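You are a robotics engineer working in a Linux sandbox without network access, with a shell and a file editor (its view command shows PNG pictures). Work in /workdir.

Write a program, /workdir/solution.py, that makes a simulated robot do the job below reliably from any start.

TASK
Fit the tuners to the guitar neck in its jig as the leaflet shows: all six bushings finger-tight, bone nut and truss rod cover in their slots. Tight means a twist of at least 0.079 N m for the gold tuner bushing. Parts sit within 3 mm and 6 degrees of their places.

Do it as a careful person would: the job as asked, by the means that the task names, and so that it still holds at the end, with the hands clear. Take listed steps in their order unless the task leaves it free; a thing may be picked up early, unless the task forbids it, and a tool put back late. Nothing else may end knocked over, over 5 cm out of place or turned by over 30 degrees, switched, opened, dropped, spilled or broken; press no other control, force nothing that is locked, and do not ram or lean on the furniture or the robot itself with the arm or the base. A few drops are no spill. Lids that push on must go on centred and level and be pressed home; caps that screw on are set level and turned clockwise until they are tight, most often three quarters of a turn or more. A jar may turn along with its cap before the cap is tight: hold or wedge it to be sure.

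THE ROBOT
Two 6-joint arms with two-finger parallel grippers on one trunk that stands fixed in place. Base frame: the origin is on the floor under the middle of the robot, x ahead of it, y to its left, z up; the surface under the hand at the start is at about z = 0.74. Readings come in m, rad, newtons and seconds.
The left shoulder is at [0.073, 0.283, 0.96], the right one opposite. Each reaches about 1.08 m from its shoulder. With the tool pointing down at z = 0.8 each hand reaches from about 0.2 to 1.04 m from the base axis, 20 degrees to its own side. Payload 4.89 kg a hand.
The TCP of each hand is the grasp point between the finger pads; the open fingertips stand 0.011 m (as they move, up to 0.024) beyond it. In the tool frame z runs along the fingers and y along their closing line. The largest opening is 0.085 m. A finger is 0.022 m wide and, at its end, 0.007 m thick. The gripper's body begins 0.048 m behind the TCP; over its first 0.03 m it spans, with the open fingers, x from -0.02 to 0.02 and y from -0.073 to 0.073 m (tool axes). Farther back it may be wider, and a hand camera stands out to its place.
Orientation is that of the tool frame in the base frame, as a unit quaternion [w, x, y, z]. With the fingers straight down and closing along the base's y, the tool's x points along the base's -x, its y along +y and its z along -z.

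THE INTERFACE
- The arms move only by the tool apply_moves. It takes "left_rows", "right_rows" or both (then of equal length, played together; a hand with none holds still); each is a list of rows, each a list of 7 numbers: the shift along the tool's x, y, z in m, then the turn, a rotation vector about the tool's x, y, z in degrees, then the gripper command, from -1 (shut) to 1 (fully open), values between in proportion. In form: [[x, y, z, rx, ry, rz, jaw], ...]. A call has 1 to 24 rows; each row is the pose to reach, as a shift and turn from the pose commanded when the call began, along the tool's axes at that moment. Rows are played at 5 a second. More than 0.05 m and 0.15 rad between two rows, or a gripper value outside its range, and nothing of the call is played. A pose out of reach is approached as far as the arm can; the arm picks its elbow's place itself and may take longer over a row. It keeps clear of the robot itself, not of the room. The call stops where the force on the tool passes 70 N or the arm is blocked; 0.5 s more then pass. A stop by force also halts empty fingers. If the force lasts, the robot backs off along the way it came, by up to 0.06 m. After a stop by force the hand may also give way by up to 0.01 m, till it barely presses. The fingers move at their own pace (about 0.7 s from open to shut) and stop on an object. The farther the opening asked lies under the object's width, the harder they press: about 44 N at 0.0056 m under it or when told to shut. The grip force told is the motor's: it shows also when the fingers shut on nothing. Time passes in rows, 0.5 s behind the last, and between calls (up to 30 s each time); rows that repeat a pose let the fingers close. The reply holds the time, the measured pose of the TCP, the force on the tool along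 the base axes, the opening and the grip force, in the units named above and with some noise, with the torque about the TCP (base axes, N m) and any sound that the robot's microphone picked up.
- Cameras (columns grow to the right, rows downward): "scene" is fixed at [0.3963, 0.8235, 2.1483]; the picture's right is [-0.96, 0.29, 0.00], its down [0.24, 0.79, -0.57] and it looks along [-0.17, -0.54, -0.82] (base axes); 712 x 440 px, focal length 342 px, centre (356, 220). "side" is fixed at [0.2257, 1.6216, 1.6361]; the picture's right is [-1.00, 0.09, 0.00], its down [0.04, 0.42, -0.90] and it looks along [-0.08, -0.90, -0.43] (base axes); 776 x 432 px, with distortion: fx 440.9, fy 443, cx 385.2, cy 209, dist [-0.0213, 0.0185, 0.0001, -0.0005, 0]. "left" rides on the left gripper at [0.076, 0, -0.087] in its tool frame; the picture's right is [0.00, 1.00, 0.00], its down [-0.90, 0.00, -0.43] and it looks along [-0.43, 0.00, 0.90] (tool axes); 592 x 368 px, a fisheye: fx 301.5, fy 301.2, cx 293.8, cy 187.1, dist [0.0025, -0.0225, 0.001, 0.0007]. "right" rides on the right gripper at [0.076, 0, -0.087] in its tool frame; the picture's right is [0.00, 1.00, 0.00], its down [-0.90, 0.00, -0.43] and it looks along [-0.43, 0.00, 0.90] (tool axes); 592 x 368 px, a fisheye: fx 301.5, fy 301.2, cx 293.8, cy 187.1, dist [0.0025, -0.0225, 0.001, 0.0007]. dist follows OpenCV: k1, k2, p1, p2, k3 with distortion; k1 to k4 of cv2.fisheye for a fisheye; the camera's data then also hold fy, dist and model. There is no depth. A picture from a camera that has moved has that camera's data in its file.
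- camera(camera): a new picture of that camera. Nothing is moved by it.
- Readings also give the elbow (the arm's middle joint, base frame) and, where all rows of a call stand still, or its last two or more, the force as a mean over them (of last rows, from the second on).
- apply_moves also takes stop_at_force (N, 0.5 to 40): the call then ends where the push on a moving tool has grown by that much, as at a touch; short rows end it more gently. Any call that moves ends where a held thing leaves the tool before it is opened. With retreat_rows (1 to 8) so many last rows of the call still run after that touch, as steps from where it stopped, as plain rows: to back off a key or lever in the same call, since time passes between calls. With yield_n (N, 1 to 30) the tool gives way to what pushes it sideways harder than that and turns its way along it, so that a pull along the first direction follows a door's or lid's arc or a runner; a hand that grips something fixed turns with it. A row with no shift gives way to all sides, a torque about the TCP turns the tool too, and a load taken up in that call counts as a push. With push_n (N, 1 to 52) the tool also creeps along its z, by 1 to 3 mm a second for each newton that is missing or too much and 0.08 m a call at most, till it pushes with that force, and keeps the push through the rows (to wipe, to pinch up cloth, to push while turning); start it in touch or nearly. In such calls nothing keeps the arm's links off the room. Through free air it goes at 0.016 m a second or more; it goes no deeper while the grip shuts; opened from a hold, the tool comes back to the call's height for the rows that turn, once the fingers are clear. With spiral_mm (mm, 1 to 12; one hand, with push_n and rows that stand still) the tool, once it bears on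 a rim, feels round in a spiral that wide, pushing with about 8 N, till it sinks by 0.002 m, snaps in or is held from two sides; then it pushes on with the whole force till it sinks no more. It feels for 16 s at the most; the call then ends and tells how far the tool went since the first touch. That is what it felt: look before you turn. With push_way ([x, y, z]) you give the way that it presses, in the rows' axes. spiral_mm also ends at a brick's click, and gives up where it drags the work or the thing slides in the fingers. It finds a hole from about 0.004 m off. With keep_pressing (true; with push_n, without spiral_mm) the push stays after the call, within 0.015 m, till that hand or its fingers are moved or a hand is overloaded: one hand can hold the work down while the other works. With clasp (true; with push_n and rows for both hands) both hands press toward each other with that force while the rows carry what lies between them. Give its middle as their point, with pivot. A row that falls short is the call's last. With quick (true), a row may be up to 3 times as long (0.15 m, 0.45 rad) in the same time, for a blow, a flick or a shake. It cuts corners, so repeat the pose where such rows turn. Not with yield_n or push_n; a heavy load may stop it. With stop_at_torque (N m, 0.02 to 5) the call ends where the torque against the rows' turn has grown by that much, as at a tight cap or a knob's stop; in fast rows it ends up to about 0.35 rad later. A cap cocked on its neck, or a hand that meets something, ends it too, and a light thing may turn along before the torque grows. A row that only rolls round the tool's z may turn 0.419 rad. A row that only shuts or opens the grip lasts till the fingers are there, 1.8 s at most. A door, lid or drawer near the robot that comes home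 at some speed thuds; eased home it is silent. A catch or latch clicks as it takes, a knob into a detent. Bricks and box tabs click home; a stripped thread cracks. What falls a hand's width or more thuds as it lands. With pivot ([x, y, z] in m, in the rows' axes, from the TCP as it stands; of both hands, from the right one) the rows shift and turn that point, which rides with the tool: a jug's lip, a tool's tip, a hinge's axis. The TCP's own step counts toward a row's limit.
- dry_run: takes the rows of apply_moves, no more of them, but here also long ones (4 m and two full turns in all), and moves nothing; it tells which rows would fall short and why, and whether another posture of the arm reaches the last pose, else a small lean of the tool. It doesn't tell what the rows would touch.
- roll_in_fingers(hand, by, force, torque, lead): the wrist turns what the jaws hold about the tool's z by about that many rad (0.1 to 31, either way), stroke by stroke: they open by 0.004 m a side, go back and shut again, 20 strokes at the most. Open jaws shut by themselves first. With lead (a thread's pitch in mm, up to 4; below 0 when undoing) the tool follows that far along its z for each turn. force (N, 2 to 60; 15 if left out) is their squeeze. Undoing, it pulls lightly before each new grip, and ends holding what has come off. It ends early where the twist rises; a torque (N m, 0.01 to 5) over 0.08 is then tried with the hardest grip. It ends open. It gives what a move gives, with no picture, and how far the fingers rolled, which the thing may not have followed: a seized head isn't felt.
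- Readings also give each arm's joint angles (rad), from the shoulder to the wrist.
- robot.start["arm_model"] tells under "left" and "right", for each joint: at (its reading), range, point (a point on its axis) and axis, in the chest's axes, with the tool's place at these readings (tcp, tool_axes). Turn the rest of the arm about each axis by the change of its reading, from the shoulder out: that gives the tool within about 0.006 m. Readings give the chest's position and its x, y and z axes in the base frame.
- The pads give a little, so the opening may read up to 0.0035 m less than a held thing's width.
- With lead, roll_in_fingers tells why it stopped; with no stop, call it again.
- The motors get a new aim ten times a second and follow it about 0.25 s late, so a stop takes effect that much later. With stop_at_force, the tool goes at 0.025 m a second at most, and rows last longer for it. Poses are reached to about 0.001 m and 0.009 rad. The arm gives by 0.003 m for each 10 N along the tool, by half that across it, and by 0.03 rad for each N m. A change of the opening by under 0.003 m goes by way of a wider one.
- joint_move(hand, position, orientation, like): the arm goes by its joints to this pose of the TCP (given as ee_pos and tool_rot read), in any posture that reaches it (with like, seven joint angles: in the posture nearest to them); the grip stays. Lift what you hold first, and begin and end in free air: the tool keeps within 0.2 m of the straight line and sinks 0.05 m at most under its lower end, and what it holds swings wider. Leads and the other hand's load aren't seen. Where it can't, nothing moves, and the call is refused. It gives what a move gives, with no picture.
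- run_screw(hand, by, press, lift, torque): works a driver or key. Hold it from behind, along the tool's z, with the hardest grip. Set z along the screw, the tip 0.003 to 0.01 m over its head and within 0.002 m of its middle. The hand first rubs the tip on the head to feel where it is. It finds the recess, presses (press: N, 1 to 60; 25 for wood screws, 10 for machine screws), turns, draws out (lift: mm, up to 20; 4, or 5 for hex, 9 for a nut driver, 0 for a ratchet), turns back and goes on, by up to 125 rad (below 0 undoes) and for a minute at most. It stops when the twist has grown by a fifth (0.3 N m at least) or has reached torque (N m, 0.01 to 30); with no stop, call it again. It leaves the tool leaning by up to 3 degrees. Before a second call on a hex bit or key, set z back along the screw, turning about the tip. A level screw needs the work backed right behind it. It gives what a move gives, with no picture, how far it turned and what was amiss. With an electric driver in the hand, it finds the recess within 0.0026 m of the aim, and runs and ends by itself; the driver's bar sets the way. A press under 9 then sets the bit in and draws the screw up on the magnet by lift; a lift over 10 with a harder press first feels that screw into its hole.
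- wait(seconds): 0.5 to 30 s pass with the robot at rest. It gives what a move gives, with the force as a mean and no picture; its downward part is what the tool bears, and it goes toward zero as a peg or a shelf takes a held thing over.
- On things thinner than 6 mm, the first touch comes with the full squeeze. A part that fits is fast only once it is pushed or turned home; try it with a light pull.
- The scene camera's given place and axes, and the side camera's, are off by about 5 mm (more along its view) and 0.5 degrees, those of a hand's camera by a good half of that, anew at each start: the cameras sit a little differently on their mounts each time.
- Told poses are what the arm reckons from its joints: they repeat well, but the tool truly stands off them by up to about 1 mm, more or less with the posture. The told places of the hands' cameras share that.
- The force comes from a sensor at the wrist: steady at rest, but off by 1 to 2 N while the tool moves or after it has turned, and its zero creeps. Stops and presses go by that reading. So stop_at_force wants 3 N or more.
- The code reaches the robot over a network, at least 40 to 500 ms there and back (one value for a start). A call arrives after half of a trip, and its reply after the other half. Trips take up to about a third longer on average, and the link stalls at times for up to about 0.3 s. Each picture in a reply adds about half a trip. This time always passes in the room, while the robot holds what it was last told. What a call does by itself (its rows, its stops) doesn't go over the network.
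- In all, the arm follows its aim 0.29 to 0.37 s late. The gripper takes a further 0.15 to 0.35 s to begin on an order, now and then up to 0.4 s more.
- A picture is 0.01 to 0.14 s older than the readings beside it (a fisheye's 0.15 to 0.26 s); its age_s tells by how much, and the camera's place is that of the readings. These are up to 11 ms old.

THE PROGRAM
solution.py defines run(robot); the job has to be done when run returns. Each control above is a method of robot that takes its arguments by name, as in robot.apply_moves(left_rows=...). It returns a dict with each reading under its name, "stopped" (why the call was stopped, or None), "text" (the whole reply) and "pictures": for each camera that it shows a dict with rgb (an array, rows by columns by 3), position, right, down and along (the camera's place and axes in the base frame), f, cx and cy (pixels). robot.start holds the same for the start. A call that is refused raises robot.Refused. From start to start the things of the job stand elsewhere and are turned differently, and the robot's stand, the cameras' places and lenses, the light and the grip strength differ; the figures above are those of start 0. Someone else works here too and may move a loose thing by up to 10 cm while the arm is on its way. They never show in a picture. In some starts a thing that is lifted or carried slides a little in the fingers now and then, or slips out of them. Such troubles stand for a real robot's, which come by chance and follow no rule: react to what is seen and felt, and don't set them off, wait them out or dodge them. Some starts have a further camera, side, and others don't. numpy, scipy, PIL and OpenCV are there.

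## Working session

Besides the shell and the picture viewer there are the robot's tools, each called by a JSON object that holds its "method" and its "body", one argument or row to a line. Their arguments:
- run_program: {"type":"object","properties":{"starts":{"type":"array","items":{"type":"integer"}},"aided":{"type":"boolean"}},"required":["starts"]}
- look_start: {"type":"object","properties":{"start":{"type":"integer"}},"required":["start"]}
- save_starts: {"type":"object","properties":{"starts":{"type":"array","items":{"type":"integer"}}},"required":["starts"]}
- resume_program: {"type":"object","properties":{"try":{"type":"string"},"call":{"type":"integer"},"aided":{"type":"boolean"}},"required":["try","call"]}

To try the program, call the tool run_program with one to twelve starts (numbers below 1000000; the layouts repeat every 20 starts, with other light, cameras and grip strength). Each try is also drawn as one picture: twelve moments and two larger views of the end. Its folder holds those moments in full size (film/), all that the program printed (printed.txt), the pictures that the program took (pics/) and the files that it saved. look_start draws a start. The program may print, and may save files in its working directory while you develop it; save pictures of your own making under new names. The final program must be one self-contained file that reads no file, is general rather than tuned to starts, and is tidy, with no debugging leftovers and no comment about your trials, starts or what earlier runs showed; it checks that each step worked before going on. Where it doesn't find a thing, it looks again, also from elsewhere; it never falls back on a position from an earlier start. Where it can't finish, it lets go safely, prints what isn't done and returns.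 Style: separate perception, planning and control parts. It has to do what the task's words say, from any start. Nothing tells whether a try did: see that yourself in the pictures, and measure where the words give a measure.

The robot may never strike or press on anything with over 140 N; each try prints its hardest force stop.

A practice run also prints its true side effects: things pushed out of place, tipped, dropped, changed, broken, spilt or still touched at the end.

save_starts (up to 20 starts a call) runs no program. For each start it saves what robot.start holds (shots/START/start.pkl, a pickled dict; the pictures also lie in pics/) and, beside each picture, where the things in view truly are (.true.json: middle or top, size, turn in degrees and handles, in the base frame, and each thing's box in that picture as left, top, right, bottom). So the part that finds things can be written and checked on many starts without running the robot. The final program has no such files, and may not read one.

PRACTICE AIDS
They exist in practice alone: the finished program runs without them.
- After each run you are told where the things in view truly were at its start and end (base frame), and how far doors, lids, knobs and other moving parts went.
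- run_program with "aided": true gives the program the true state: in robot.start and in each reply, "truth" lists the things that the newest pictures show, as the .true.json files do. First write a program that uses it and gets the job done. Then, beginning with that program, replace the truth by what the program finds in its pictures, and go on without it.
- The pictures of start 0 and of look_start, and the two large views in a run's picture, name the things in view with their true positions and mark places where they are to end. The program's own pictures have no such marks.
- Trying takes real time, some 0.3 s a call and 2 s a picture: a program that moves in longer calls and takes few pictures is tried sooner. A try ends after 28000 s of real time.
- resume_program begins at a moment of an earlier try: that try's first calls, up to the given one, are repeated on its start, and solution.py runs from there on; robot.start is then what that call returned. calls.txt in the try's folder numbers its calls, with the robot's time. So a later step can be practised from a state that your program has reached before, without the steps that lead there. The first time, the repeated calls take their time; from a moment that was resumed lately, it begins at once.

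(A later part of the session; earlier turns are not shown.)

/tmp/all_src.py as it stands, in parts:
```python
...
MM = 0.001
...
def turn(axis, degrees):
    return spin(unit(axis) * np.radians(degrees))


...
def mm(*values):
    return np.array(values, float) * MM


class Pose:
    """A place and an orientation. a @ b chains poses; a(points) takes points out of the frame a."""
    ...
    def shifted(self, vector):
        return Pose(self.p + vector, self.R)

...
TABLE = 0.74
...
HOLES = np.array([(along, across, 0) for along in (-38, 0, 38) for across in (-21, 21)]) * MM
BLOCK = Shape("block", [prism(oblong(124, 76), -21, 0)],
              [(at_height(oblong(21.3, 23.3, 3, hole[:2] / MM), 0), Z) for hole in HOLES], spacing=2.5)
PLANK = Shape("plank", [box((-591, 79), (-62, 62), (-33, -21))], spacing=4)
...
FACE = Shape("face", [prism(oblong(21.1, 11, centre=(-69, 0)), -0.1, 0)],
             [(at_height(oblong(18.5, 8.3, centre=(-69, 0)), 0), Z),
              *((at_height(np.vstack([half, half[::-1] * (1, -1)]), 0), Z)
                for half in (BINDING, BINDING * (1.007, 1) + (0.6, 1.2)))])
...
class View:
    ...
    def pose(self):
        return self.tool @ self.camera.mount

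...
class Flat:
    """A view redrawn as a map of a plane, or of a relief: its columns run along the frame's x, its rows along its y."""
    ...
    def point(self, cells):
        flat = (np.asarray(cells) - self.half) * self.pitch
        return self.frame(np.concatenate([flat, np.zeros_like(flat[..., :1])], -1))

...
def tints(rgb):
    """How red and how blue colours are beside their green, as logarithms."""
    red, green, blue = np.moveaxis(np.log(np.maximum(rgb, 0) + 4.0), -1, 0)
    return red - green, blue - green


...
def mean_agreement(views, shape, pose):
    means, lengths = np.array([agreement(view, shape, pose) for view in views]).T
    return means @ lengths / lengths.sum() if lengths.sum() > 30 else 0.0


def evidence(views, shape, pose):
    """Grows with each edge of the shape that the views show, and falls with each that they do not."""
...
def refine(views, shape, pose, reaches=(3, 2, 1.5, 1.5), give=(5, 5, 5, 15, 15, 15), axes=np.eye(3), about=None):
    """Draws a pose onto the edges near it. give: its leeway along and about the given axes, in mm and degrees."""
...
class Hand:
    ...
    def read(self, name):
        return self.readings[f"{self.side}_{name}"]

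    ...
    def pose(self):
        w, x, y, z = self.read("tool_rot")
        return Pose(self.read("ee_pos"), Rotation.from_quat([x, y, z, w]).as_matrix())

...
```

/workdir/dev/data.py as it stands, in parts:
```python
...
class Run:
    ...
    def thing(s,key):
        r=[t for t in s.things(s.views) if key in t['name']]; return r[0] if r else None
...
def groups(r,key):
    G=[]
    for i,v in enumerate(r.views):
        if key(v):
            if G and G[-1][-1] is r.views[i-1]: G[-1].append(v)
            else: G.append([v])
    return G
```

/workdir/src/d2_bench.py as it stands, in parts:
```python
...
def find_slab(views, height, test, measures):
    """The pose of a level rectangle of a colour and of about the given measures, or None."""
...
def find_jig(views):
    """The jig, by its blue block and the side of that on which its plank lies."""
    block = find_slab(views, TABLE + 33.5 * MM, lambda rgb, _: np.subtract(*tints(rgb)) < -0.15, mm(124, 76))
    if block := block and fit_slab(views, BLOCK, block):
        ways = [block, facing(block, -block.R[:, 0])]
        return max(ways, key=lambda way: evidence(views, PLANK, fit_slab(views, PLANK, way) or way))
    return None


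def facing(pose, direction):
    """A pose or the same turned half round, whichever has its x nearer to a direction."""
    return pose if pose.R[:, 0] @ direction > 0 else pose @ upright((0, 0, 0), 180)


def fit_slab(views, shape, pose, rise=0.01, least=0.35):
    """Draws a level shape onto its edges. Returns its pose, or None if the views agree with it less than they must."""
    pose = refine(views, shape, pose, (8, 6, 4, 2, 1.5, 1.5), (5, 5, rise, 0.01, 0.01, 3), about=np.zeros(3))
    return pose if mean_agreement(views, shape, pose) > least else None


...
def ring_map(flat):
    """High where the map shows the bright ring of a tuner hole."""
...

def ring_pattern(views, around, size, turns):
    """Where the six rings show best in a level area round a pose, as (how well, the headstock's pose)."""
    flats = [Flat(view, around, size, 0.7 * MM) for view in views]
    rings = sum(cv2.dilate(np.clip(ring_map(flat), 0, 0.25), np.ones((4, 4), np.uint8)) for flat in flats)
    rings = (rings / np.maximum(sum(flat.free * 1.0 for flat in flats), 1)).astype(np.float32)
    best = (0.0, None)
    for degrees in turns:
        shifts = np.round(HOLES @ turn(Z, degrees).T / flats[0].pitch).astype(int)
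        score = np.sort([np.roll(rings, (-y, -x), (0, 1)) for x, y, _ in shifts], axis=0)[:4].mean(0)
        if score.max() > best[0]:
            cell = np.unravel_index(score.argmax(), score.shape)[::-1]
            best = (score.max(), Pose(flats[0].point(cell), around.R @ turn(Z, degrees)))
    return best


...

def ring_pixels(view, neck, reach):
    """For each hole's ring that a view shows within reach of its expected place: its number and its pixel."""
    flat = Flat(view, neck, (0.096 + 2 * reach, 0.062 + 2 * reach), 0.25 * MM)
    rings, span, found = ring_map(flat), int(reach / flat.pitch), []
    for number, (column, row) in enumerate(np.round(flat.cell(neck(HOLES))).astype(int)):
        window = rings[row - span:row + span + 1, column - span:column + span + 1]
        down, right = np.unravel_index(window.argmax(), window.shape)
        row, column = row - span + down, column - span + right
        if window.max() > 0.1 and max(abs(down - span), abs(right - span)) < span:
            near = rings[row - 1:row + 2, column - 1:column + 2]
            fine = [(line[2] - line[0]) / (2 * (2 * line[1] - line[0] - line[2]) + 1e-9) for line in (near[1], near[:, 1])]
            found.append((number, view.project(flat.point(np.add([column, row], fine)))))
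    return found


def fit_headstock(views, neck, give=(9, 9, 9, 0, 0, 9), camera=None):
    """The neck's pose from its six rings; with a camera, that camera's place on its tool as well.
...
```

```bash
cd /workdir && cat src/h1_observer.py src/h2_parts.py
```

```text
# Ways to look at a place, as (bearing, tilt, off, distance) for vantage.
FROM_ABOVE = [(0, 0, 8, 0.16)]
FROM_AFAR = [(0, 0, 15, 0.32), (0, 15, 15, 0.3)]
FROM_TWO_SIDES = [(-50, 24, 12, 0.15), (50, 24, 12, 0.15)]
FROM_THREE_SIDES = [FROM_TWO_SIDES[0], *FROM_ABOVE, FROM_TWO_SIDES[1]]
FROM_ALL_ROUND = [(-90, 0, 15, 0.16), (-70, 22, 10, 0.17), (0, -25, 25, 0.17), (20, 15, 20, 0.17), (90, 0, 15, 0.16)]


class Observer:
    """Takes the hands round the bench to look at things, and keeps the knowledge of the bench up to date."""

    def __init__(self, robot):
        readings = dict(robot.start)
        self.left, self.right = self.hands = [Hand(robot, side, readings) for side in ("left", "right")]
        self.bench = Bench()
        self.sweeps = 0
        self.gauge = None  # the hand whose camera has measured the jig since that was last touched

    # ---- Getting about

    def move(self, hand, goal, pace=1.0):
        """Takes a hand to a pose over everything on the bench, with the other hand out of its way."""
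        other = self.left if hand is self.right else self.right
        if not other.grasp:
            self.park(other)
        hand.travel(goal, free_height(hand, goal, self.bench.skyline()), pace)

    def park(self, hand):
        if apart(hand.pose.p, hand.home.p) > 0.01:
            try:
                hand.travel(hand.home, max(0.95, free_height(hand, hand.home, self.bench.skyline())))
            except Setback:
                if hand.pose.p[2] < 0.92:
                    raise
                hand.swing_to(hand.home)

    def hand_for(self, place):
        """The hand that reaches a place from above; the left one, on the side of the parts, if both do."""
        return next((hand for hand in self.hands if hand.arm.reaches(Pose(place + 0.1 * Z, DOWN))),
                    min(self.hands, key=lambda hand: apart(place, hand.arm.base)))

    def look_from(self, hand, tool):
        self.move(hand, tool)
        if hand.width < WIDEST:
            hand.grip(WIDEST)
        return hand.look()

    def look(self, hand, target, ways):
        """Views of a target from those of the ways that the hand can take, the steepest first."""
        skyline = self.bench.skyline()
        tools = list(filter(None, (vantage(hand, skyline, target, *way) for way in ways)))
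        if not tools:
            raise Setback(f"the {hand.side} hand has no view of the place {np.round(target, 2)}")
        views = [self.look_from(hand, tool) for tool in tools]
        return sorted(views, key=lambda view: -unit(view.pose.p - target)[2])

    # ---- The large things

    def survey(self):
        """Finds the large things, sets both cameras right by the headstock's rings, and finds leads to the parts."""
        bench = self.bench
        bench.tray = self.overlook()
        views = self.sweep()
        bench.jig = find_jig(views)
        if not bench.jig:
            raise Setback("the jig is not in sight")
        bench.leaflet = find_leaflet(views, bench.jig.p + 0.45 * X)
        bench.neck = self.find_neck(bench.jig @ Pose(mm(-40, 160, 0)))
        for hand in (self.right, self.left):
            bench.neck = bench.board = self.calibrate(hand, bench.neck)
        bench.tray = fit_slab(views, TRAY_TOP, bench.tray) or bench.tray
        bench.jig = find_jig(views) or bench.jig
        bench.glance(views, bench.tray(WORK_PLACE), 0.42)
        bench.surveyed = True

    def overlook(self):
        """The pose of the red tray, from high up."""
        views = []
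        for hand, place in ((self.left, (0.5, 0.15)), (self.left, (0.65, 0.3)), (self.right, (0.55, -0.15))):
            views.append(self.look_from(hand, Pose([*place, 1.1], DOWN)))
            if tray := find_tray(views):
                return tray
        raise Setback("the tray is not in sight")

    def sweep(self):
        """Views from above of the whole work place, each time from other places."""
        views, shift = [], turn(Z, 137 * self.sweeps) @ X * min(0.04 * self.sweeps, 0.08)
        self.sweeps += 1
        for hand, aside in ((self.left, 60), (self.right, -250)):
            for ahead in (-150, -10, 130):
                tool = Pose(self.bench.tray(mm(ahead, aside, 230)) + shift, DOWN)
                while not hand.arm.reaches(tool) and apart(tool.p, hand.home.p) > 0.02:
                    tool = tool.shifted(0.01 * unit(hand.home.p - tool.p))
                views.append(self.look_from(hand, tool))
        return views

    def find_neck(self, near):
        """The neck's pose, looked for round a pose that is near it, and then farther off."""
        near = upright([*near.p[:2], TABLE + 38 * MM], near.yaw)
        for along, across in ((0, 0), (0, 100), (0, -100), (-120, 0), (120, 0)):
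            around = near @ Pose(mm(along, across, 0))
            views = self.look(self.right, around.p, [(-30, 0, 15, 0.24), (30, 10, 15, 0.24)])
            if neck := find_headstock(views, around, (0.32, 0.28), range(-30, 31, 2), mm(0, -12, -24, 12, 24, 40)):
                return neck
        raise Setback("the neck is not in sight")

    def calibrate(self, hand, neck):
        """Finds how a hand's camera sits on its mount, together with the neck's exact pose, which it returns."""
        views = self.look(hand, neck.p, FROM_ALL_ROUND)
        for along in (70, -70):
            views += self.look(hand, neck(mm(along, 0, 0)), FROM_ABOVE)
        if neck := fit_headstock(views, upright(neck.p, neck.yaw), camera=hand.camera):
            return neck
        raise Setback(f"the {hand.side} camera does not make out the headstock's rings")

    def measure_jig(self, hand, views=()):
        """Makes the jig's pose that in a hand's own measure: by the block, or by the headstock that lies on it."""
        if self.gauge is hand and not views:
            return
        bench = self.bench
        shape, offset = (FACE, HEADSTOCK) if bench.neck_fitted else (BLOCK, Pose())
        last = bench.jig @ offset
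        found = views and fit_slab(views, shape, last, rise=3, least=0.43)
        for ways in (FROM_THREE_SIDES, FROM_AFAR, FROM_ALL_ROUND):
            if not found:
                views = self.look(hand, last.p, ways)
                last = search_slab(views, shape, last)
                found = ways is not FROM_AFAR and fit_slab(views, shape, last, rise=3, least=0.4)
        if not found:
            raise Setback("the jig is not in sight")
        bench.jig, self.gauge = found @ offset.inverse(), hand
        if bench.neck_fitted:
            bench.neck = found

    # ---- The small parts

    def find(self, shape):
        """Follows the leads, and renews them when they give out, until a part of this shape has been seen closely."""
        bench = self.bench
        for attempt in range(1, 21):
            lead = bench.best_lead(shape)
            if attempt % 7 == 0 or not lead or bench.promise(lead, shape) < 0.01:
                bench.glance(self.sweep(), bench.tray(WORK_PLACE), 0.42)
                continue
            place, sure = lead.place, bench.promise(lead, shape) > 0.14
            bench.study(self.look(self.hand_for(place), place, FROM_THREE_SIDES), place)
            found = [lead for lead in bench.leads if lead.shape and apart(lead.place, place) < 0.03]
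            if wanted := [lead for lead in found if lead.shape is shape]:
                return min(wanted, key=lambda lead: apart(lead.place, place))
            if not found:
                bench.setbacks.append(place)
                if sure:
                    self.look_round(place)
        raise Setback(f"no {shape.name} is in sight")

    def look_round(self, place):
        """Renews the leads round a place where a part has gone missing."""
        place = np.array([*place[:2], TABLE])
        self.bench.glance(self.look(self.hand_for(place), place, FROM_AFAR), place, 0.2)

    def inspect(self, shape, numbers, hand=None):
        """Looks at some seats and notes which are filled. Returns the poses of their parts, None for an empty one."""
        bench, poses = self.bench, [None] * len(numbers)
        centre = np.mean([bench.seat(shape, number)(shape.middle) for number in numbers], axis=0)
        hand = hand or self.hand_for(centre)
        for ways in (FROM_TWO_SIDES if len(numbers) == 1 else FROM_THREE_SIDES, FROM_ALL_ROUND):
            if not all(poses):
                views = self.look(hand, centre, ways)
                self.measure_jig(hand, views)
                poses = [pose or find_seated(views, shape, bench.seat(shape, number))
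                         for pose, number in zip(poses, numbers)]
        for pose, number in zip(poses, numbers):
            bench.note_seat(shape, number, bool(pose))
        return poses


class PartFitter:
    """Handles the tuners, the bushings, the nut and the cover."""

    def __init__(self, observer):
        self.observer, self.bench = observer, observer.bench
        self.shunned = []  # poses of the tool in which a grasp has failed
        self.origin = None  # the pose of the tool in which it took up the part that it holds

    def advance(self, shape):
        """Does the next thing that is due for the parts of a shape: makes one fast in its seat, or fetches one."""
        loose = self.bench.filled[shape] - self.bench.fast[shape]
        if shape is TUNER or not loose:
            self.fetch(shape)
        elif shape is BUSHING:
            self.tighten(min(loose))
        else:
            self.press(shape)

    def fetch(self, shape):
        """Finds a part and puts it in a seat, or else lays it on the tray, more nearly the right way up."""
        observer, lead = self.observer, self.observer.find(shape)
        hands = sorted(observer.hands, key=lambda hand: hand is not observer.hand_for(lead.place))
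        plan = plan_handling(self.bench, hands, lead, self.shunned)
        if not plan:
            self.bench.setbacks.append(lead.place)
            raise Setback(f"the fingers cannot get at a {shape.name}")
        grasp, aside = plan
        if aside:
            self.pick(grasp, lead)
            self.set_down(grasp, aside)
        else:
            if shape in (NUT, COVER):
                observer.gauge = None
            observer.measure_jig(grasp.hand)
            self.pick(grasp, lead)
            self.insert(grasp)

    def pick(self, grasp, lead):
        """Takes up a part, after a last look at it."""
        hand, shape, bench = grasp.hand, grasp.shape, self.bench
        hand.width = grasp.opening
        self.observer.move(hand, grasp.tool(lead.pose).backed(HOVER))
        view = hand.look()
        pose = refine([view], shape, lead.pose, give=(1, 1, 0.1, 0.01, 0.01, 1.5))
        if agreement(view, shape, pose)[0] < 0.27:
            bench.setbacks.append(lead.place)
            raise Setback(f"the {shape.name} is not where it was")
        self.origin = grasp.tool(pose)
        if bench.over_jig(lead.place):
            self.observer.gauge = None
        if trouble := self.seize(grasp, self.origin):
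            self.shunned.append(self.origin)
            bench.setbacks.append(lead.place)
            hand.let_go(grasp.opening)
            raise Setback(f"the fingers {trouble} at a {shape.name}")
        hand.grasp = grasp
        bench.leads.remove(lead)
        hand.check_hold()

    @staticmethod
    def seize(grasp, tool):
        """Closes the fingers at a pose and lifts gently. Returns what was amiss, or None."""
        hand = grasp.hand
        hand.settle(tool.backed(HOVER / 2))
        if hand.feel(tool, 5, 2 * MM) and hand.pose.gap(tool)[0] > 1.5 * MM:
            return "met something"
        hand.grip(0)
        if not hand.holds(grasp.width):
            return f"closed to {hand.opening / MM:.1f} mm"
        if hand.feel(tool.shifted(0.016 * Z), 4, 2 * MM) and hand.holds(grasp.width):
            hand.feel(tool, 8)
            return "felt it held down"
        return None

    def insert(self, grasp):
        """Carries a held part to a seat, feels it in, and checks it."""
        hand, shape, bench = grasp.hand, grasp.shape, self.bench
        relief = bench.relief(bench.jig.p)
        option = placement(grasp, bench.jig, bench.open_seats(shape), relief)
        if not option:
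            raise Setback(f"the {shape.name} cannot be brought to its seat")
        _, number, seat = option
        tool, place = grasp.tool(bench.jig @ seat), bench.jig(seat(shape.middle))
        tool = tool.shifted(Z * max(shortfall(grasp, tool, relief), 0))
        self.observer.gauge = None
        self.observer.move(hand, tool.shifted(Z * 0.03), pace=0.5)
        if not self.feel_in(grasp, tool):
            bench.expect(shape, place)
            raise Setback(f"the {shape.name} does not go into its seat")
        hand.let_go(grasp.width + 8 * MM)
        if not all(self.observer.inspect(shape, [number], hand)):
            bench.expect(shape, place)
            raise Setback(f"the {shape.name} does not sit in its seat")

    def feel_in(self, grasp, tool):
        """Lowers a held part to a pose of the tool, and beside it if it bears on a rim. Tells whether it went in.

        A part that has slid in the fingers stops the hand early; it is in where it sinks deeper than beside.
        """
        seating = SEATING[grasp.shape]
        goals, heights = [tool.shifted(self.bench.jig.R @ hop) for hop in seating.hops], []
        for goal in goals:
            heights.append(self.probe(grasp.hand, goal))
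            best = int(np.argmin(heights))
            if heights[best] < max(seating.slack, max(heights) - 2.5 * MM):
                return goals[best] is goal or self.probe(grasp.hand, goals[best]) < heights[best] + 1 * MM
        return False

    @staticmethod
    def probe(hand, goal):
        """Lowers the hand onto a goal from above. Returns how far above it the hand has stopped."""
        above = goal.shifted(Z * 0.018)
        if hand.pose.p[2] < above.p[2]:
            hand.go(hand.aim.shifted(Z * (above.p[2] - hand.aim.p[2])), step=0.005)
        hand.settle(above)
        hand.feel(goal.shifted(-Z * 2 * MM), 4, 1.2 * MM)
        hand.check_hold()
        return hand.pose.p[2] - goal.p[2]

    def set_down(self, grasp, tool):
        """Lets a held part down at a pose of the tool; it will be found again there."""
        hand = grasp.hand
        self.observer.move(hand, tool.shifted(Z * 0.02), pace=0.5)
        hand.feel(tool.shifted(-Z * 0.5 * MM))
        self.bench.expect(grasp.shape, hand.pose(grasp.held(grasp.shape.middle)))
        hand.let_go(grasp.opening)

    def recover(self, grasp):
        """After a setback: puts down the part that a hand still holds, or looks where it has fallen."""
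        hand, shape, bench = grasp.hand, grasp.shape, self.bench
        pose = hand.pose @ grasp.held
        if hand.holds(grasp.width):
            hand.go(hand.pose.shifted(Z * 0.02), step=0.008)
            self.set_down(*plan_set_down([grasp], pose, bench.tray, bench.relief(bench.tray.p)) or (grasp, self.origin))
            return
        hand.let_go(grasp.width + 8 * MM)
        place = pose(shape.middle)
        under = [number for number in bench.open_seats(shape) if apart(bench.seat(shape, number).p, place) < 0.02]
        if not (under and any(self.observer.inspect(shape, under))):
            self.observer.look_round(place)
            if bench.over_jig(place):
                bench.expect(shape, np.array([*place[:2], bench.ground(place).height(place) + 7 * MM]))

    # ---- Making parts fast

    def press(self, shape):
        """Presses the nut or the cover home with the shut fingertips."""
        top = self.bench.seat(shape, 0)(shape.corners[:, 2].max() * Z)
        hand = self.observer.hand_for(top)
        tool = Pose(top + fingertip(0) * Z, turn(Z, hand.arm.heading(top)) @ DOWN)
        hand.grip(0)
        self.observer.move(hand, tool.backed(0.012))
        hand.feel(tool.backed(-4 * MM), 8, 1 * MM)
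        hand.go(hand.pose.backed(HOVER))
        if not all(self.observer.inspect(shape, [0], hand)):
            raise Setback(f"the {shape.name} has not stayed in its seat")
        self.bench.fast[shape].add(0)

    def tighten(self, number):
        """Turns a bushing on its post until it is down on the headstock and takes the torque."""
        bench, tight = self.bench, False
        hand = self.observer.hand_for(bench.seat(BUSHING, number).p)
        for _ in range(5):
            pose, = self.observer.inspect(BUSHING, [number], hand)
            if not pose:
                raise Setback("a bushing is not on its post")
            home = bench.seat(BUSHING, number).p[2] - THREAD
            height = float(np.clip(pose.p[2] - home, 0, THREAD))
            if tight and height < 2.2 * MM:
                bench.fast[BUSHING].add(number)
                return
            self.reach_for_hexagon(hand, upright([*pose.p[:2], home + height], pose.yaw))
            if tight:  # it has jammed on the way down, so it is eased back first
                hand.twist(-7.0, 0.3)
            tight = hand.twist(height / PITCH * 2 * np.pi + 9 + 7 * tight, TORQUE) and hand.twist(1.0, TORQUE)
            hand.let_go(22 * MM)
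        raise Setback("a bushing does not tighten")

    def reach_for_hexagon(self, hand, pose):
        """Lowers the open fingers round a bushing on its post, square to two of its flats."""
        tools = [pose @ Pose((5.5 * MM + fingertip(12 * MM)) * Z, turn(Z, yaw) @ DOWN) for yaw in range(0, 360, 60)]
        tool = min(tools, key=lambda tool: abs(hand.arm.posture(tool)[1]))
        hand.grip(22 * MM)
        self.observer.gauge = None
        self.observer.move(hand, tool.backed(0.02))
        if hand.feel(tool, 5, 2 * MM):
            hand.let_go(22 * MM)
            raise Setback("the fingers met something at a bushing on its post")
```

```bash
cd /workdir && cat src/h3_neck.py src/i_run.py dev/rec.py dev/build.sh dev/report.py dev/data.py dev/resume.py; cat /tmp/short.py; cat /tmp/h1.py
```

```text
class NeckFitter:
    """Moves the neck with the right hand, as the left hand's camera guides it."""

    HOLD = Pose(mm(-270, 0, 6), DOWN)  # the tool in the neck's frame, where the neck is in balance

    def __init__(self, observer):
        self.observer, self.bench, self.hand = observer, observer.bench, observer.right

    def advance(self):
        """Lays the neck on the jig over its six tuners; one that lies badly there goes back on its board."""
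        bench = self.bench
        if not any(bench.over_jig(corner) for corner in bench.neck(NECK.corners)):
            if not all(self.observer.inspect(TUNER, range(len(HOLES)), self.observer.left)):
                raise Setback("a tuner has come out of its seat")
            seat = self.find_seat()
            self.lower(self.pick(), seat)
        self.observer.gauge = None
        bench.neck_fitted = self.lies_right()
        if not bench.neck_fitted:
            self.put_back(self.pick())
            raise Setback("the neck did not lie in its place on the jig")

    def look_along(self, neck):
        """Views along a neck at a pose, from toward its heel. The last is from above the place to hold it."""
        above = (neck @ self.HOLD).backed(0.06)
        return [self.observer.look_from(self.hand, above.shifted(-back * neck.R[:, 0])) for back in (0.12, 0)]

    def find_seat(self):
        """Where the neck is to lie: its headstock in the left camera's measure, its middle in the right camera's."""
        seat = self.bench.jig @ HEADSTOCK
        plank = fit_slab(self.look_along(seat), PLANK, self.bench.jig)
        if not plank:
            raise Setback("the jig's plank is not in sight")
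        along = seat.p - plank(self.HOLD.p)
        return upright(seat.p, np.degrees(np.arctan2(along[1], along[0])))

    def locate(self):
        """Measures the neck where it lies, and leaves the hand above its middle."""
        bench, observer = self.bench, self.observer
        for _ in range(3):
            views = observer.look(self.hand, bench.neck.p, FROM_TWO_SIDES)
            neck = fit_headstock(views, bench.neck, (9, 9, 9, 3, 0.3, 9))
            if neck := neck and fit_fretboard(self.look_along(neck), neck):
                bench.neck = neck
                return neck
            bench.neck = observer.find_neck(bench.neck)
        raise Setback("the neck cannot be measured")

    def pick(self):
        """Takes up the neck and returns the grasp."""
        hand, neck = self.hand, self.locate()
        tool, opening = neck @ self.HOLD, 80 * MM
        hand.grip(opening)
        hand.settle(tool.backed(0.04))
        if hand.feel(tool.backed(-0.01), 5, 2.5 * MM):  # closing fingers grow longer, so there must be room under them
            tool = hand.pose.backed(0.011)
        hand.go(tool)
        near = tool.gap(neck @ self.HOLD)[0] < 0.012
        if near:
            hand.grip(0)
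        if not (near and hand.holds(50 * MM)):
            hand.let_go(opening)
            raise Setback("the fingers have missed the neck")
        hand.grasp, self.bench.neck = Grasp(hand, NECK, tool.inverse() @ neck, 50 * MM, opening), None
        hand.go(hand.aim.shifted(HOVER * Z), step=0.005)
        return hand.grasp

    def watch(self, grasp):
        """Measures the held neck, its headstock by the left camera and its middle by the right. Returns its pose."""
        hand, bench = self.hand, self.bench
        expected = bench.neck = hand.pose @ grasp.held
        views = self.observer.look(self.observer.left, expected.p, [(-20, 10, 15, 0.17), (60, 20, 12, 0.17)])
        bench.neck = None
        hand.check_hold()
        head = (fit_headstock(views, expected, (9, 9, 9, 2, 3, 3))
                or find_headstock(views, expected, (0.25, 0.2), range(-6, 7, 2), mm(0, -12, 12)))
        if not head:
            raise Setback("the headstock of the held neck is not in sight")
        middle = expected(self.HOLD.p * X)
        neck = Pose(head.p, swing(expected.R[:, 0], head.p - middle) @ expected.R)
        neck = fit_fretboard([hand.look()], neck) or neck
        grasp.held = hand.pose.inverse() @ neck
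        return neck

    def lower(self, grasp, seat):
        """Brings the held neck over the posts and lets it down on the tuners, stirring it if it sticks."""
        hand, above = self.hand, seat.shifted(Z * 0.042)
        self.observer.move(hand, grasp.tool(above), pace=0.4)
        for _ in range(3):
            off = apart(self.watch(grasp).p, above.p)
            hand.settle(grasp.tool(above))
            if off < 1 * MM:
                break
        for reach in mm(1, 1.6, 2.2, 0):
            hand.feel(grasp.tool(seat).shifted(-Z * 2 * MM))
            if self.watch(grasp).p[2] - seat.p[2] < 3.5 * MM:
                self.bench.neck = seat
                hand.let_go(grasp.opening)
                return
            here = hand.aim
            hand.play([here.shifted(reach * turn(Z, degrees) @ X) for degrees in range(0, 720, 45)] + [here] * 2)
        raise Setback("the neck does not go down over the tuners")

    def lies_right(self):
        """Whether the headstock is down on the tuners and the heel lies over the middle of the jig."""
        seat = self.bench.jig @ HEADSTOCK
        neck = fit_headstock(self.observer.look(self.observer.left, seat.p, FROM_THREE_SIDES), seat, (4, 4, 4, 3, 1, 2))
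        if not neck or apart(neck.p, seat.p) > 4 * MM or abs(neck.p[2] - seat.p[2]) > 2 * MM or neck.tilt > 4:
            return False
        self.bench.neck, views = neck, self.look_along(seat)
        neck, plank = fit_fretboard(views, neck), fit_slab(views, PLANK, self.bench.jig)
        return bool(neck and plank and abs(plank.local(neck(mm(-350, 0, 0)))[1]) < 3 * MM)

    def put_back(self, grasp):
        """Lays the held neck back on its board."""
        hand, bench = self.hand, self.bench
        self.observer.move(hand, grasp.tool(bench.board).shifted(Z * 0.02), pace=0.4)
        hand.feel(grasp.tool(bench.board).shifted(-Z * 0.025))
        bench.neck = hand.pose @ grasp.held
        hand.let_go(grasp.opening)

    def recover(self, grasp):
        """After a setback: lays the neck back if the hand still holds it, or looks where it has fallen."""
        hand, bench = self.hand, self.bench
        bench.neck, self.observer.gauge = hand.pose @ grasp.held, None
        self.observer.park(self.observer.left)
        if hand.holds(grasp.width):
            bench.neck = None
            hand.go(hand.pose.shifted(Z * HOVER), step=0.004)
            self.put_back(grasp)
        else:
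            hand.let_go(grasp.opening)
            bench.neck = self.observer.find_neck(bench.neck)


# ======================================================================================================================
# The job
# ======================================================================================================================

class Step:
    """A step of the job: a test of whether it is done, an action that takes it further, and the rounds left for it."""

    def __init__(self, name, done, action, rounds):
        self.name, self.done, self.action, self.rounds = name, done, action, rounds


class Job:
    """The leaflet's steps. Each round goes to the first of them that is not done."""

    def __init__(self, robot):
        self.observer = Observer(robot)
        self.parts, self.neck = PartFitter(self.observer), NeckFitter(self.observer)
        bench, self.checked = self.observer.bench, False

        def part_step(name, shape, tally, rounds):
            return Step(name, lambda: len(tally[shape]) == len(SEATS[shape]), lambda: self.parts.advance(shape), rounds)

        self.steps = [Step("the look over the bench", lambda: bench.surveyed, self.observer.survey, 4),
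                      part_step("the tuners", TUNER, bench.filled, 36),
                      Step("the neck", lambda: bench.neck_fitted, self.neck.advance, 10),
                      part_step("the bushings", BUSHING, bench.fast, 48),
                      part_step("the bone nut", NUT, bench.fast, 18),
                      part_step("the truss rod cover", COVER, bench.fast, 18),
                      Step("the last check", lambda: self.checked, self.check, 4)]

    def check(self):
        """Looks whether the nut is still in its slot after the work beside it."""
        self.checked = all(self.observer.inspect(NUT, [0]))

    def undone(self):
        return [step for step in self.steps if not step.done()]

    def recover(self):
        """Deals with what a setback has left in a hand, or taken from it. Tells whether there was anything."""
        grasps = [hand.grasp for hand in self.observer.hands if hand.grasp]
        for grasp in grasps:
            (self.neck if grasp.shape is NECK else self.parts).recover(grasp)
        return bool(grasps)

    @staticmethod
    def attempt(name, action):
        try:
            action()
        except Setback as setback:
            print(f"Setback with {name}: {setback}")

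    def run(self):
        while (step := next(iter(self.undone()), None)) and step.rounds > 0:
            step.rounds -= 1
            self.attempt(step.name, lambda: self.recover() or step.action())
        for _ in range(2):
            self.attempt("putting down", self.recover)
        for hand in self.observer.hands:
            self.attempt("clearing the hands", functools.partial(self.observer.park, hand))
        left = [step.name for step in self.undone()]
        print("Not done: " + ", ".join(left) if left else "All is fitted.")


def run(robot):
    Job(robot).run()

# ---------------- development only ----------------
import pickle, io, base64, time as _time, traceback as _tb
np.set_printoptions(precision=4,suppress=True,linewidth=200)
_T=open('trace.txt','w',buffering=1)
class Rec:
    def __init__(s,robot):
        s._r=robot; s.start=dict(robot.start); s.start['pictures']=dict(s.start.get('pictures',{})); s.n=0
        for h in('left','right'):
            if h not in s.start['pictures']: s.start['pictures'][h]=robot.camera(camera=h)['pictures'][h]; s.n+=1
        s.Refused=robot.Refused; s.last=dict(robot.start); s.tag=''; s.truth=robot.start.get('truth'); s.f=open('log.pkl','wb'); s.depth=0; s.pics=0
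    def say(s,*a):
        print('%7.1f #%-4d'%(s.last['time'],s.n),' '*s.depth,*a,file=_T)
    def __getattr__(s,name):
        f=getattr(s._r,name)
        def g(**kw):
            r=f(**kw); s.n+=1
            if name=='camera':
                d={k:v for k,v in s.last.items() if k not in('pictures','arm_model','text','truth')}
                s.pics+=1
                d.update(side=kw['camera'],tag=s.tag,truth=r.get('truth'),call=s.n,pic={k:v for k,v in r['pictures'][kw['camera']].items() if k!='rgb'},mount=(lambda m:(m.p,m.R))(getattr(s.job.observer,kw['camera']).camera.mount))
                s.truth=r.get('truth'); pickle.dump(d,s.f); s.f.flush(); s.say('. camera',kw['camera'],'view',s.pics-1)
            elif name!='dry_run':
                s.last=r; h=kw.get('hand') or ('left' if 'left_rows' in kw else 'right')
                notes=[l for l in r['text'].split('\n') if any(w in l for w in('reach','short','sound','heard','thud','spiral','rolled','slid','left the'))]
                opt={k:v for k,v in kw.items() if 'rows' not in k and v is not False and k!='push_way'}
                s.say('.',name,h,len(kw.get(h+'_rows',[])),opt or '','p',np.array(r[h+'_ee_pos']),'F',r[h+'_wrist_force'],'o %.4f'%r[h+'_opening'],r['stopped'] or '',*notes)
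            return r
        return g
_SH={s.name:s for s in(TUNER,BUSHING,NUT,COVER,NECK)}
def _fmt(x):
    if isinstance(x,Pose): return 'P(%s yaw %.1f tilt %.1f)'%(x.p,x.yaw,x.tilt)
    if isinstance(x,Shape): return x.name
    if isinstance(x,Hand): return x.side
    if isinstance(x,Lead): return 'Lead(%s %s s%.2f %s)'%(x.shape.name if x.shape else None,_fmt(x.pose) if x.shape else x.place,x.strength,x.kind[0].name)
    if isinstance(x,Grasp): return 'Grasp(%s %s held %s z%s w%.1f o%.1f c%.2f)'%(x.hand.side,x.shape.name,x.held.p/MM,x.held.R[:,2].round(2),x.width/MM,x.opening/MM,x.cost)
    if isinstance(x,View): return 'V'
    if isinstance(x,(list,tuple)): return '['+', '.join(map(_fmt,x))+']'
    if isinstance(x,(Relief,Bench,Camera)): return '_'
    if isinstance(x,float): return '%.4f'%x
    return str(x)
_R=[None]
def _truth(place,r=0.03):
    T=_R[0].truth or []
    return ['%s %s yaw %s tilt %s'%(t['name'],np.array(t['centre']),t.get('yaw'),t.get('tilt')) for t in T if apart(t['centre'],place)<r and any(k in t['name'] for k in('tuner','bushing','bone','cover','neck')) and 'jig' not in t['name']]
def _wrap(owner,name,method=True,post=None,quiet=False):
    f=owner[name] if isinstance(owner,dict) else getattr(owner,name)
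    def g(*a,**k):
        R=_R[0]; t=_time.process_time(); args=', '.join(map(_fmt,a[1 if method else 0:]))
        if not quiet: R.say('>',name,args)
        R.depth+=2; old=R.tag; R.tag=old+'/'+name
        try: r=f(*a,**k)
        except Setback as e:
            R.depth-=2; R.tag=old; R.say('!',name,e); raise
        R.depth-=2; R.tag=old
        if r is not None or quiet: R.say('<',name,args if quiet else '','=',_fmt(r),'cpu %.1f'%(_time.process_time()-t))
        if post: post(R,r,*a)
        return r
    if isinstance(owner,dict): owner[name]=g
    else: setattr(owner,name,g)
def _post_find(R,r,*a): R.say('  middle',r.place,'TRUTH',_truth(r.place,0.015))
def _post_inspect(R,r,self,shape,numbers,*a):
    for p,n in zip(r,numbers):
        s=self.bench.seat(shape,n)
        R.say('  off',n,p and (p(shape.middle)-s(shape.middle))/MM,p and 'deg %.1f tilt %.1f'%(p.gap(s)[1],p.tilt),'seat',s(shape.middle),'TRUTH',[t for t in _truth(s.p,0.015) if t.split(' [')[0].endswith(shape.name) or shape.name+' ' in t and (shape is BUSHING or 'bushing' not in t)])
def _post_jig(R,r,self,*a): R.say('  jig',_fmt(self.bench.jig))
def _post_survey(R,r,self):
    b=self.bench; R.say('jig',_fmt(b.jig),'tray',_fmt(b.tray),'neck',_fmt(b.neck),'leaflet',len(b.leaflet))
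    for l in b.leads[:24]: R.say('  ',_fmt(l))
def _post_study(R,r,self,views,place):
    for l in self.leads:
        if apart(l.place,place)<0.06: R.say('  ',_fmt(l))
for _o,_ns in((Observer,'overlook sweep find_neck calibrate look_round'),(PartFitter,'fetch pick insert feel_in set_down recover press tighten reach_for_hexagon'),(NeckFitter,'advance find_seat locate pick watch lower lies_right put_back recover'),(Hand,'let_go')):
    for _n in _ns.split(): _wrap(_o,_n)
_wrap(Observer,'find',post=_post_find); _wrap(Observer,'inspect',post=_post_inspect); _wrap(Observer,'survey',post=_post_survey); _wrap(Bench,'study',post=_post_study); _wrap(Observer,'measure_jig',post=_post_jig)
for _n in 'plan_handling fit_headstock fit_fretboard fit_slab plausible locate'.split(): _wrap(globals(),_n,method=False,quiet=True)
class _P(pickle.Pickler):
    def persistent_id(s,o):
        if isinstance(o,Shape): return 'S'+o.name
        if isinstance(o,Hand): return 'H'+o.side
        if isinstance(o,type) and o.__module__==Pose.__module__: return 'C'+o.__name__
class _U(pickle.Unpickler):
    def persistent_load(s,i): return _SH[i[1:]] if i[0]=='S' else getattr(s.job.observer,i[1:]) if i[0]=='H' else globals()[i[1:]]
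def _state(job):
    f=job.observer; b=io.BytesIO()
    _P(b).dump(dict(bench=f.bench.__dict__,parts=dict(shunned=job.parts.shunned,origin=job.parts.origin),observer=dict(sweeps=f.sweeps,gauge=f.gauge),hands={h.side:{k:v for k,v in h.__dict__.items() if k not in('robot','readings')} for h in f.hands}))
    return b.getvalue()
RESUME=None; SHORT=False; STOP=None; SETUP=None
def run(robot):
    R=_R[0]=Rec(robot); t0=_time.time()
    if RESUME:
        u=_U(io.BytesIO(base64.b64decode(RESUME))); global Arm
        keep=Arm
        class Arm:
            def __init__(s,*a): pass
        job=u.job=Job(R); Arm=keep; st=u.load(); bench=job.observer.bench
        for k in('filled','fast'): getattr(bench,k).update(st['bench'].pop(k))
        bench.__dict__.update(st['bench']); job.parts.__dict__.update(st['parts']); job.observer.__dict__.update(st['observer'])
        for h in job.observer.hands: h.__dict__.update(st['hands'][h.side])
        R.n=RESUME_N+R.n
    else: job=Job(R)
    R.job=job; rec=job.recover; cp=open('states.pkl','wb'); bench=job.observer.bench
    def recover():
        pickle.dump((R.n,_state(job)),cp); cp.flush(); R.say('CHECKPOINT',R.n,{s.name:(len(v),len(bench.fast[s])) for s,v in bench.filled.items()})
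        if STOP and STOP(job): raise StopIteration
        return rec()
    job.recover=recover
    if SHORT:
        tighten=job.parts.tighten
        job.parts.tighten=lambda n: tighten(n) if len(bench.fast[BUSHING])<SHORT-1 else bench.fast[BUSHING].add(n)
    if SETUP: SETUP(job,R)
    try: job.run()
    except StopIteration: print('stopped early')
    except Exception: _tb.print_exc(file=_T); print(_tb.format_exc()[-1500:])
    print('sim %.0f s, calls %d, pics %d, cpu %.0f, real %.0f'%(R.last['time'],R.n,R.pics,_time.process_time(),_time.time()-t0))
#!/bin/bash
cd /workdir; cat src/*.py dev/rec.py "$@" > solution.py; python -c "import ast;ast.parse(open('solution.py').read())"
"""report.py <run number> : setbacks and notable events of each try"""
import sys,glob,re
for n in sys.argv[1:]:
  for f in sorted(glob.glob('/workdir/runs/%03d_start*'%int(n)),key=lambda f:int(f.split('start')[-1])):
    T=open(f+'/trace.txt').read().split('\n'); print('==',f.split('/')[-1],'layout',int(f.split('start')[-1])%20,'end',T[-2][:14],'spirals',sum('spiral_mm' in l for l in T),'setdowns',sum('> set_down' in l for l in T),'finds',sum('> find ' in l for l in T),'studies',sum('> study' in l for l in T))
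    last=None
    for l in T:
        m=re.match(r'\s*([\d.]+) #(\d+)\s+! (\w+) (.*)',l)
        if m and (m[2],m[4])!=last: print('   ',m[1],'#'+m[2],m[3],m[4][:150]); last=(m[2],m[4])
        if 'thud' in l or 'left the' in l and ' . ' in l or 'Error' in l: print('   ',l.strip()[:20],'...',l[-150:])
import pickle,glob,sys,os,re,time
sys.path.insert(0,'/workdir')
def load_src():
    g={}
    src=''.join(open(f).read() for f in sorted(glob.glob('/workdir/src/*.py')))
    open('/tmp/all_src.py','w').write(src)
    exec(compile(src,'/tmp/all_src.py','exec'),g); return g
globals().update(load_src())
np.set_printoptions(precision=3,suppress=True,linewidth=220)
def rpose(d,h):
    q=d[h+'_tool_rot']; return Pose(d[h+'_ee_pos'],Rotation.from_quat([*q[1:],q[0]]).as_matrix())
class Run:
    def __init__(s,folder):
        s.folder=folder; s.start=int(folder.split('start')[-1]); s.log=[]; f=open(folder+'/log.pkl','rb')
        while True:
            try: x=pickle.load(f)
            except EOFError: break
            s.log+=x if isinstance(x,list) else [x]
        files=sorted([f for f in glob.glob(folder+'/pics/*.png') if not os.path.basename(f).startswith('000_')],key=lambda f:int(os.path.basename(f).split('_')[0]))
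        files=files[-len(s.log):] if len(files)>len(s.log) else files
        s.cams={}; s.views=[]
        for d,f in zip(s.log,files):
            h=d['side']; pic=dict(d['pic'],rgb=cv2.imread(f)[:,:,::-1].copy()); t=rpose(d,h)
            if h not in s.cams: s.cams[h]=Camera(pic,t)
            cam=s.cams[h]
            if 'mount' in d: cam=Camera(pic,t); cam.mount=Pose(*d['mount'])
            v=View(pic,t,d[h+'_opening'],cam); v.tag=d['tag']; v.side=h; v.truth=d['truth']; v.file=f; v.d=d; s.views.append(v)
        c=folder+'/cal.pkl'
        if os.path.exists(c):
            for h,(p,R) in pickle.load(open(c,'rb')).items():
                if h in s.cams: s.cams[h].mount=Pose(p,R)
    def get(s,tag,side=None): return [v for v in s.views if v.tag.startswith(tag) and side in(None,v.side)]
    def things(s,views=None):
        T={}
        for v in views or s.get('survey')+s.get('block')+s.get('calib'):
            for t in v.truth or []: T[(t['name'],tuple(t['centre']))]=t
        return list(T.values())
    def thing(s,key):
        r=[t for t in s.things(s.views) if key in t['name']]; return r[0] if r else None
SETS=sorted(glob.glob('/workdir/runs/00[789]_start*'),key=lambda f:int(f.split('start')[-1]))
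def montage(ims,cols,out='/workdir/tmp/a.png',scale=1):
    ims=[cv2.resize(i,None,fx=scale,fy=scale,interpolation=cv2.INTER_CUBIC) if scale!=1 else i for i in ims]
    ims=[np.dstack([i]*3) if i.ndim==2 else i for i in ims]
    H=max(i.shape[0] for i in ims)+2; W=max(i.shape[1] for i in ims)+2
    ims=[np.pad(np.clip(i,0,255).astype(np.uint8),((0,H-i.shape[0]),(0,W-i.shape[1]),(0,0))) for i in ims]
    while len(ims)%cols: ims.append(np.zeros_like(ims[0]))
    cv2.imwrite(out,np.vstack([np.hstack(ims[i:i+cols]) for i in range(0,len(ims),cols)])[:,:,::-1])
def label(im,text):
    im=np.ascontiguousarray(np.clip(im,0,255).astype(np.uint8)); cv2.putText(im,text,(2,11),0,0.4,(0,255,255),1); return im
def crop(v,p,r=40):
    u=np.round(v.project(np.array(p))).astype(int); im=np.pad(v.rgb,((r,r),(r,r),(0,0))); u=np.clip(u,0,[591,367])
    return im[u[1]:u[1]+2*r,u[0]:u[0]+2*r]
def overlay(v,shape,pose,r=None,scale=3,text='',extra=()):
    c=v.project(pose(shape.middle)); r=r or int(shape.radius*v.focal[0]/np.linalg.norm(pose.p-v.pose.p)*1.25)+3
    u=np.clip(np.round(c).astype(int),0,[591,367]); im=np.pad(v.rgb,((r,r),(r,r),(0,0)))[u[1]:u[1]+2*r,u[0]:u[0]+2*r]
    im=cv2.resize(im,None,fx=scale,fy=scale,interpolation=cv2.INTER_CUBIC); im=np.ascontiguousarray((255*(im/255.)**0.8).astype(np.uint8))
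    for (sh,po),col in zip([(shape,pose),*extra],[(0,255,255),(255,0,255),(0,255,0)]*9):
        _,px,_,_=trace(v,sh,po)
        for q in (px-u+r+0.5)*scale-0.5:
            x,y=np.round(q).astype(int)
            if 0<=x<im.shape[1] and 0<=y<im.shape[0]: im[y,x]=col
    return label(im,text)
SH={'tuner':TUNER,'bushing':BUSHING,'nut':NUT,'cover':COVER}
def pairs(r):
    for a,b in zip(r.views,r.views[1:]):
        if a.tag.startswith('top') and b.tag.startswith('pre'):
            _,k,x,y=a.tag.split(); c=np.array([float(x),float(y)])
            ts=[t for t in b.truth if t['name'].endswith(k) and np.linalg.norm(t['centre'][:2]-c)<0.004]
            if ts: yield k,ts[0],a,b
def yawerr(k,pose,t):
    if k=='tuner': return (pose.yaw-t['yaw']+180)%360-180
    p=60 if k=='bushing' else 180
    return (pose.yaw-t['yaw']+p/2)%p-p/2
def states(r):
    f=open(r.folder+'/states.pkl','rb'); S={}
    class U(pickle.Unpickler):
        def persistent_load(s,i): return {x.name:x for x in(TUNER,BUSHING,NUT,COVER,NECK)}[i[1:]] if i[0]=='S' else None if i[0]=='H' else globals()[i[1:]]
    import io
    while True:
        try: n,s=pickle.load(f)
        except EOFError: break
        b=Bench(); b.__dict__.update(U(io.BytesIO(s)).load()['bench']); S[n]=b
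    return S
def groups(r,key):
    G=[]
    for i,v in enumerate(r.views):
        if key(v):
            if G and G[-1][-1] is r.views[i-1]: G[-1].append(v)
            else: G.append([v])
    return G
"""resume.py folder call -> writes /tmp/res.py"""
import sys,pickle,base64
f=open(sys.argv[1]+'/states.pkl','rb'); S={}
while True:
    try: n,s=pickle.load(f); S[n]=s
    except EOFError: break
n=int(sys.argv[2]); open('/tmp/res.py','w').write('RESUME=%r\nRESUME_N=%d\n'%(base64.b64encode(S[n]).decode(),n)); print(list(S))
SHORT=2
exec(open('/workdir/dev/data.py').read())
ims=[]
for f in sorted(glob.glob('/workdir/runs/023_start*')):
    r=Run(f)
    V=[v for v in r.views if v.tag.endswith('survey/find_neck')]
    t=r.thing('maple guitar neck')
    true=upright([*t['centre'][:2],0.778],t['yaw']+180)@Pose(mm(250,0,0))
    for v in V[:4]:
        around=upright(v.hit(v.project(v.pose.p+v.tool.R@turn(Y,-15)@Z*0.24),0.778),90)
        pats=[ring_pattern([v],around.shifted(Z*rise),(0.32,0.28),range(-30,31,2)) for rise in mm(0,-12,-24,12,24,40)]
        out=[]
        for sc,ro in sorted(pats,key=lambda p:-p[0])[:4]:
            n=fit_headstock([v],ro,(9,9,20,5,2,9))
            out.append('%.3f d%.0f '%(sc,apart(ro.p,true.p)/MM)+('[d%.0f t%.0f a%.2f]'%(apart(n.p,true.p)/MM,n.tilt,mean_agreement([v],FACE,refine([v],FACE,n,(4,3,2,1.5),(2,2,2,3,3,2)))) if n else '-'))
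        print(r.start,' | '.join(out))
        if r.start in(21,26,20) and len(ims)<6 and V.index(v)<2: ims.append(label(v.rgb.copy(),str(r.start)))
montage(ims,2)
```

```bash
cd /workdir && python - <<'E'
import re
p='src/d2_bench.py'; s=open(p).read()
old=s[s.index('    if block := block and fit_slab(views, BLOCK, block):'):s.index('def facing(')]
new='''    return block and max(block, facing(block, -block.R[:, 0]), key=lambda way: sum(
        evidence([view], PLANK, fit_slab([view], PLANK, way) or way) for view in views))


'''
s=s.replace(old,new)
old=s[s.index('def ring_pattern('):s.index('def ring_pixels(')]
new='''def ring_pattern(view, around, size, turns):
    """Where the six rings show best in a level area round a pose, as (how well, the headstock's pose)."""
    flat, best = Flat(view, around, size, 0.7 * MM), (0.0, None)
    rings = cv2.dilate(np.clip(ring_map(flat), 0, 0.25), np.ones((4, 4), np.uint8))
    for degrees in turns:
        shifts = np.round(HOLES @ turn(Z, degrees).T / flat.pitch).astype(int)
        score = np.sort([np.roll(rings, (-y, -x), (0, 1)) for x, y, _ in shifts], axis=0)[:4].mean(0)
        if score.max() > best[0]:
            cell = np.unravel_index(score.argmax(), score.shape)[::-1]
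            best = (score.max(), Pose(flat.point(cell), around.R @ turn(Z, degrees)))
    return best


def find_headstock(views, around, size, turns, rises):
    """Searches each view for the headstock at some heights round a pose. Returns its pose or None."""
    for view in views:
        patterns = [ring_pattern(view, around.shifted(Z * rise), size, turns) for rise in rises]
        for score, rough in sorted(patterns, key=lambda pattern: -pattern[0]):
            if neck := score > 0.03 and fit_headstock([view], rough, (9, 9, 20, 5, 2, 9)):
                face = refine([view], FACE, neck, (4, 3, 2, 1.5), (2, 2, 2, 3, 3, 2))
                if mean_agreement([view], FACE, face) > 0.43:
                    return neck
    return None


'''
s=s.replace(old,new)
open(p,'w').write(s)
p='src/h1_observer.py'; s=open(p).read()
s=s.replace("        bench.jig = find_jig(views) or bench.jig\n","        bench.jig = fit_slab(views, BLOCK, bench.jig) or bench.jig\n")
open(p,'w').write(s)
E
cat > /tmp/t1.py <<'E'
exec(open('/workdir/dev/data.py').read())
for f in sorted(glob.glob('/workdir/runs/023_start*')):
    r=Run(f)
    G=groups(r,lambda v:v.tag.endswith('survey/sweep'))
    t=r.thing('jig'); 
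    for V in G[:2]:
        V=V[:6]
        t0=time.time(); j=find_jig(V)
        b=find_slab(V, TABLE + 33.5 * MM, lambda rgb, _: np.subtract(*tints(rgb)) < -0.15, mm(124, 76))
        ev=[sum(evidence([view], PLANK, fit_slab([view], PLANK, way) or way) for view in V) for way in (j,facing(j,-j.R[:,0]))]
        print(r.start,j.p,'%.1f'%j.yaw,t['name'],t['centre'],t['yaw'],np.round(ev),'%.1fs'%(time.time()-t0))
E
python /tmp/t1.py
```

```text
20 [ 0.796 -0.008  0.773] 90.0 tuner jig [0.8, -0.262, 0.768] -90.0 [ 1708. -1004.] 0.6s
21 [0.701 0.044 0.773] 90.0 tuner jig [0.7, -0.212, 0.768] -90.0 [ 1466. -1197.] 0.5s
21 [0.701 0.043 0.773] 90.0 tuner jig [0.7, -0.212, 0.768] -90.0 [ 1279. -1272.] 0.5s
24 [0.696 0.092 0.773] 90.0 tuner jig [0.7, -0.162, 0.768] -90.0 [ 1757. -1190.] 0.6s
26 [0.699 0.09  0.773] 90.0 tuner jig [0.7, -0.162, 0.768] -90.0 [ 1798. -1047.] 0.5s
26 [0.699 0.09  0.773] 90.0 tuner jig [0.7, -0.162, 0.768] -90.0 [ 1591. -1077.] 0.5s
28 [ 0.747 -0.108  0.773] 90.0 tuner jig [0.75, -0.362, 0.768] -90.0 [1652. -974.] 0.5s
29 [ 0.646 -0.055  0.773] 90.0 tuner jig [0.65, -0.312, 0.768] -90.0 [1623. -948.] 0.5s
30 [ 0.642 -0.007  0.773] 90.0 tuner jig [0.65, -0.262, 0.768] -90.0 [ 1271. -1046.] 0.5s
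30 [ 0.641 -0.009  0.773] 90.0 tuner jig [0.65, -0.262, 0.768] -90.0 [ 1231. -1048.] 0.5s
31 [0.697 0.04  0.773] 90.0 tuner jig [0.7, -0.212, 0.768] -90.0 [ 1658. -1092.] 0.6s
32 [ 0.798 -0.054  0.773] 90.0 tuner jig [0.8, -0.312, 0.768] -90.0 [ 1865. -1064.] 0.6s
34 [ 0.793 -0.058  0.773] 90.0 tuner jig [0.8, -0.312, 0.768] -90.0 [ 1855. -1160.] 0.6s
36 [ 0.697 -0.01   0.773] 90.0 tuner jig [0.7, -0.262, 0.768] -90.0 [ 1877. -1179.] 0.6s
39 [0.699 0.043 0.773] 90.0 tuner jig [0.7, -0.212, 0.768] -90.0 [ 1541. -1043.] 0.6s
```

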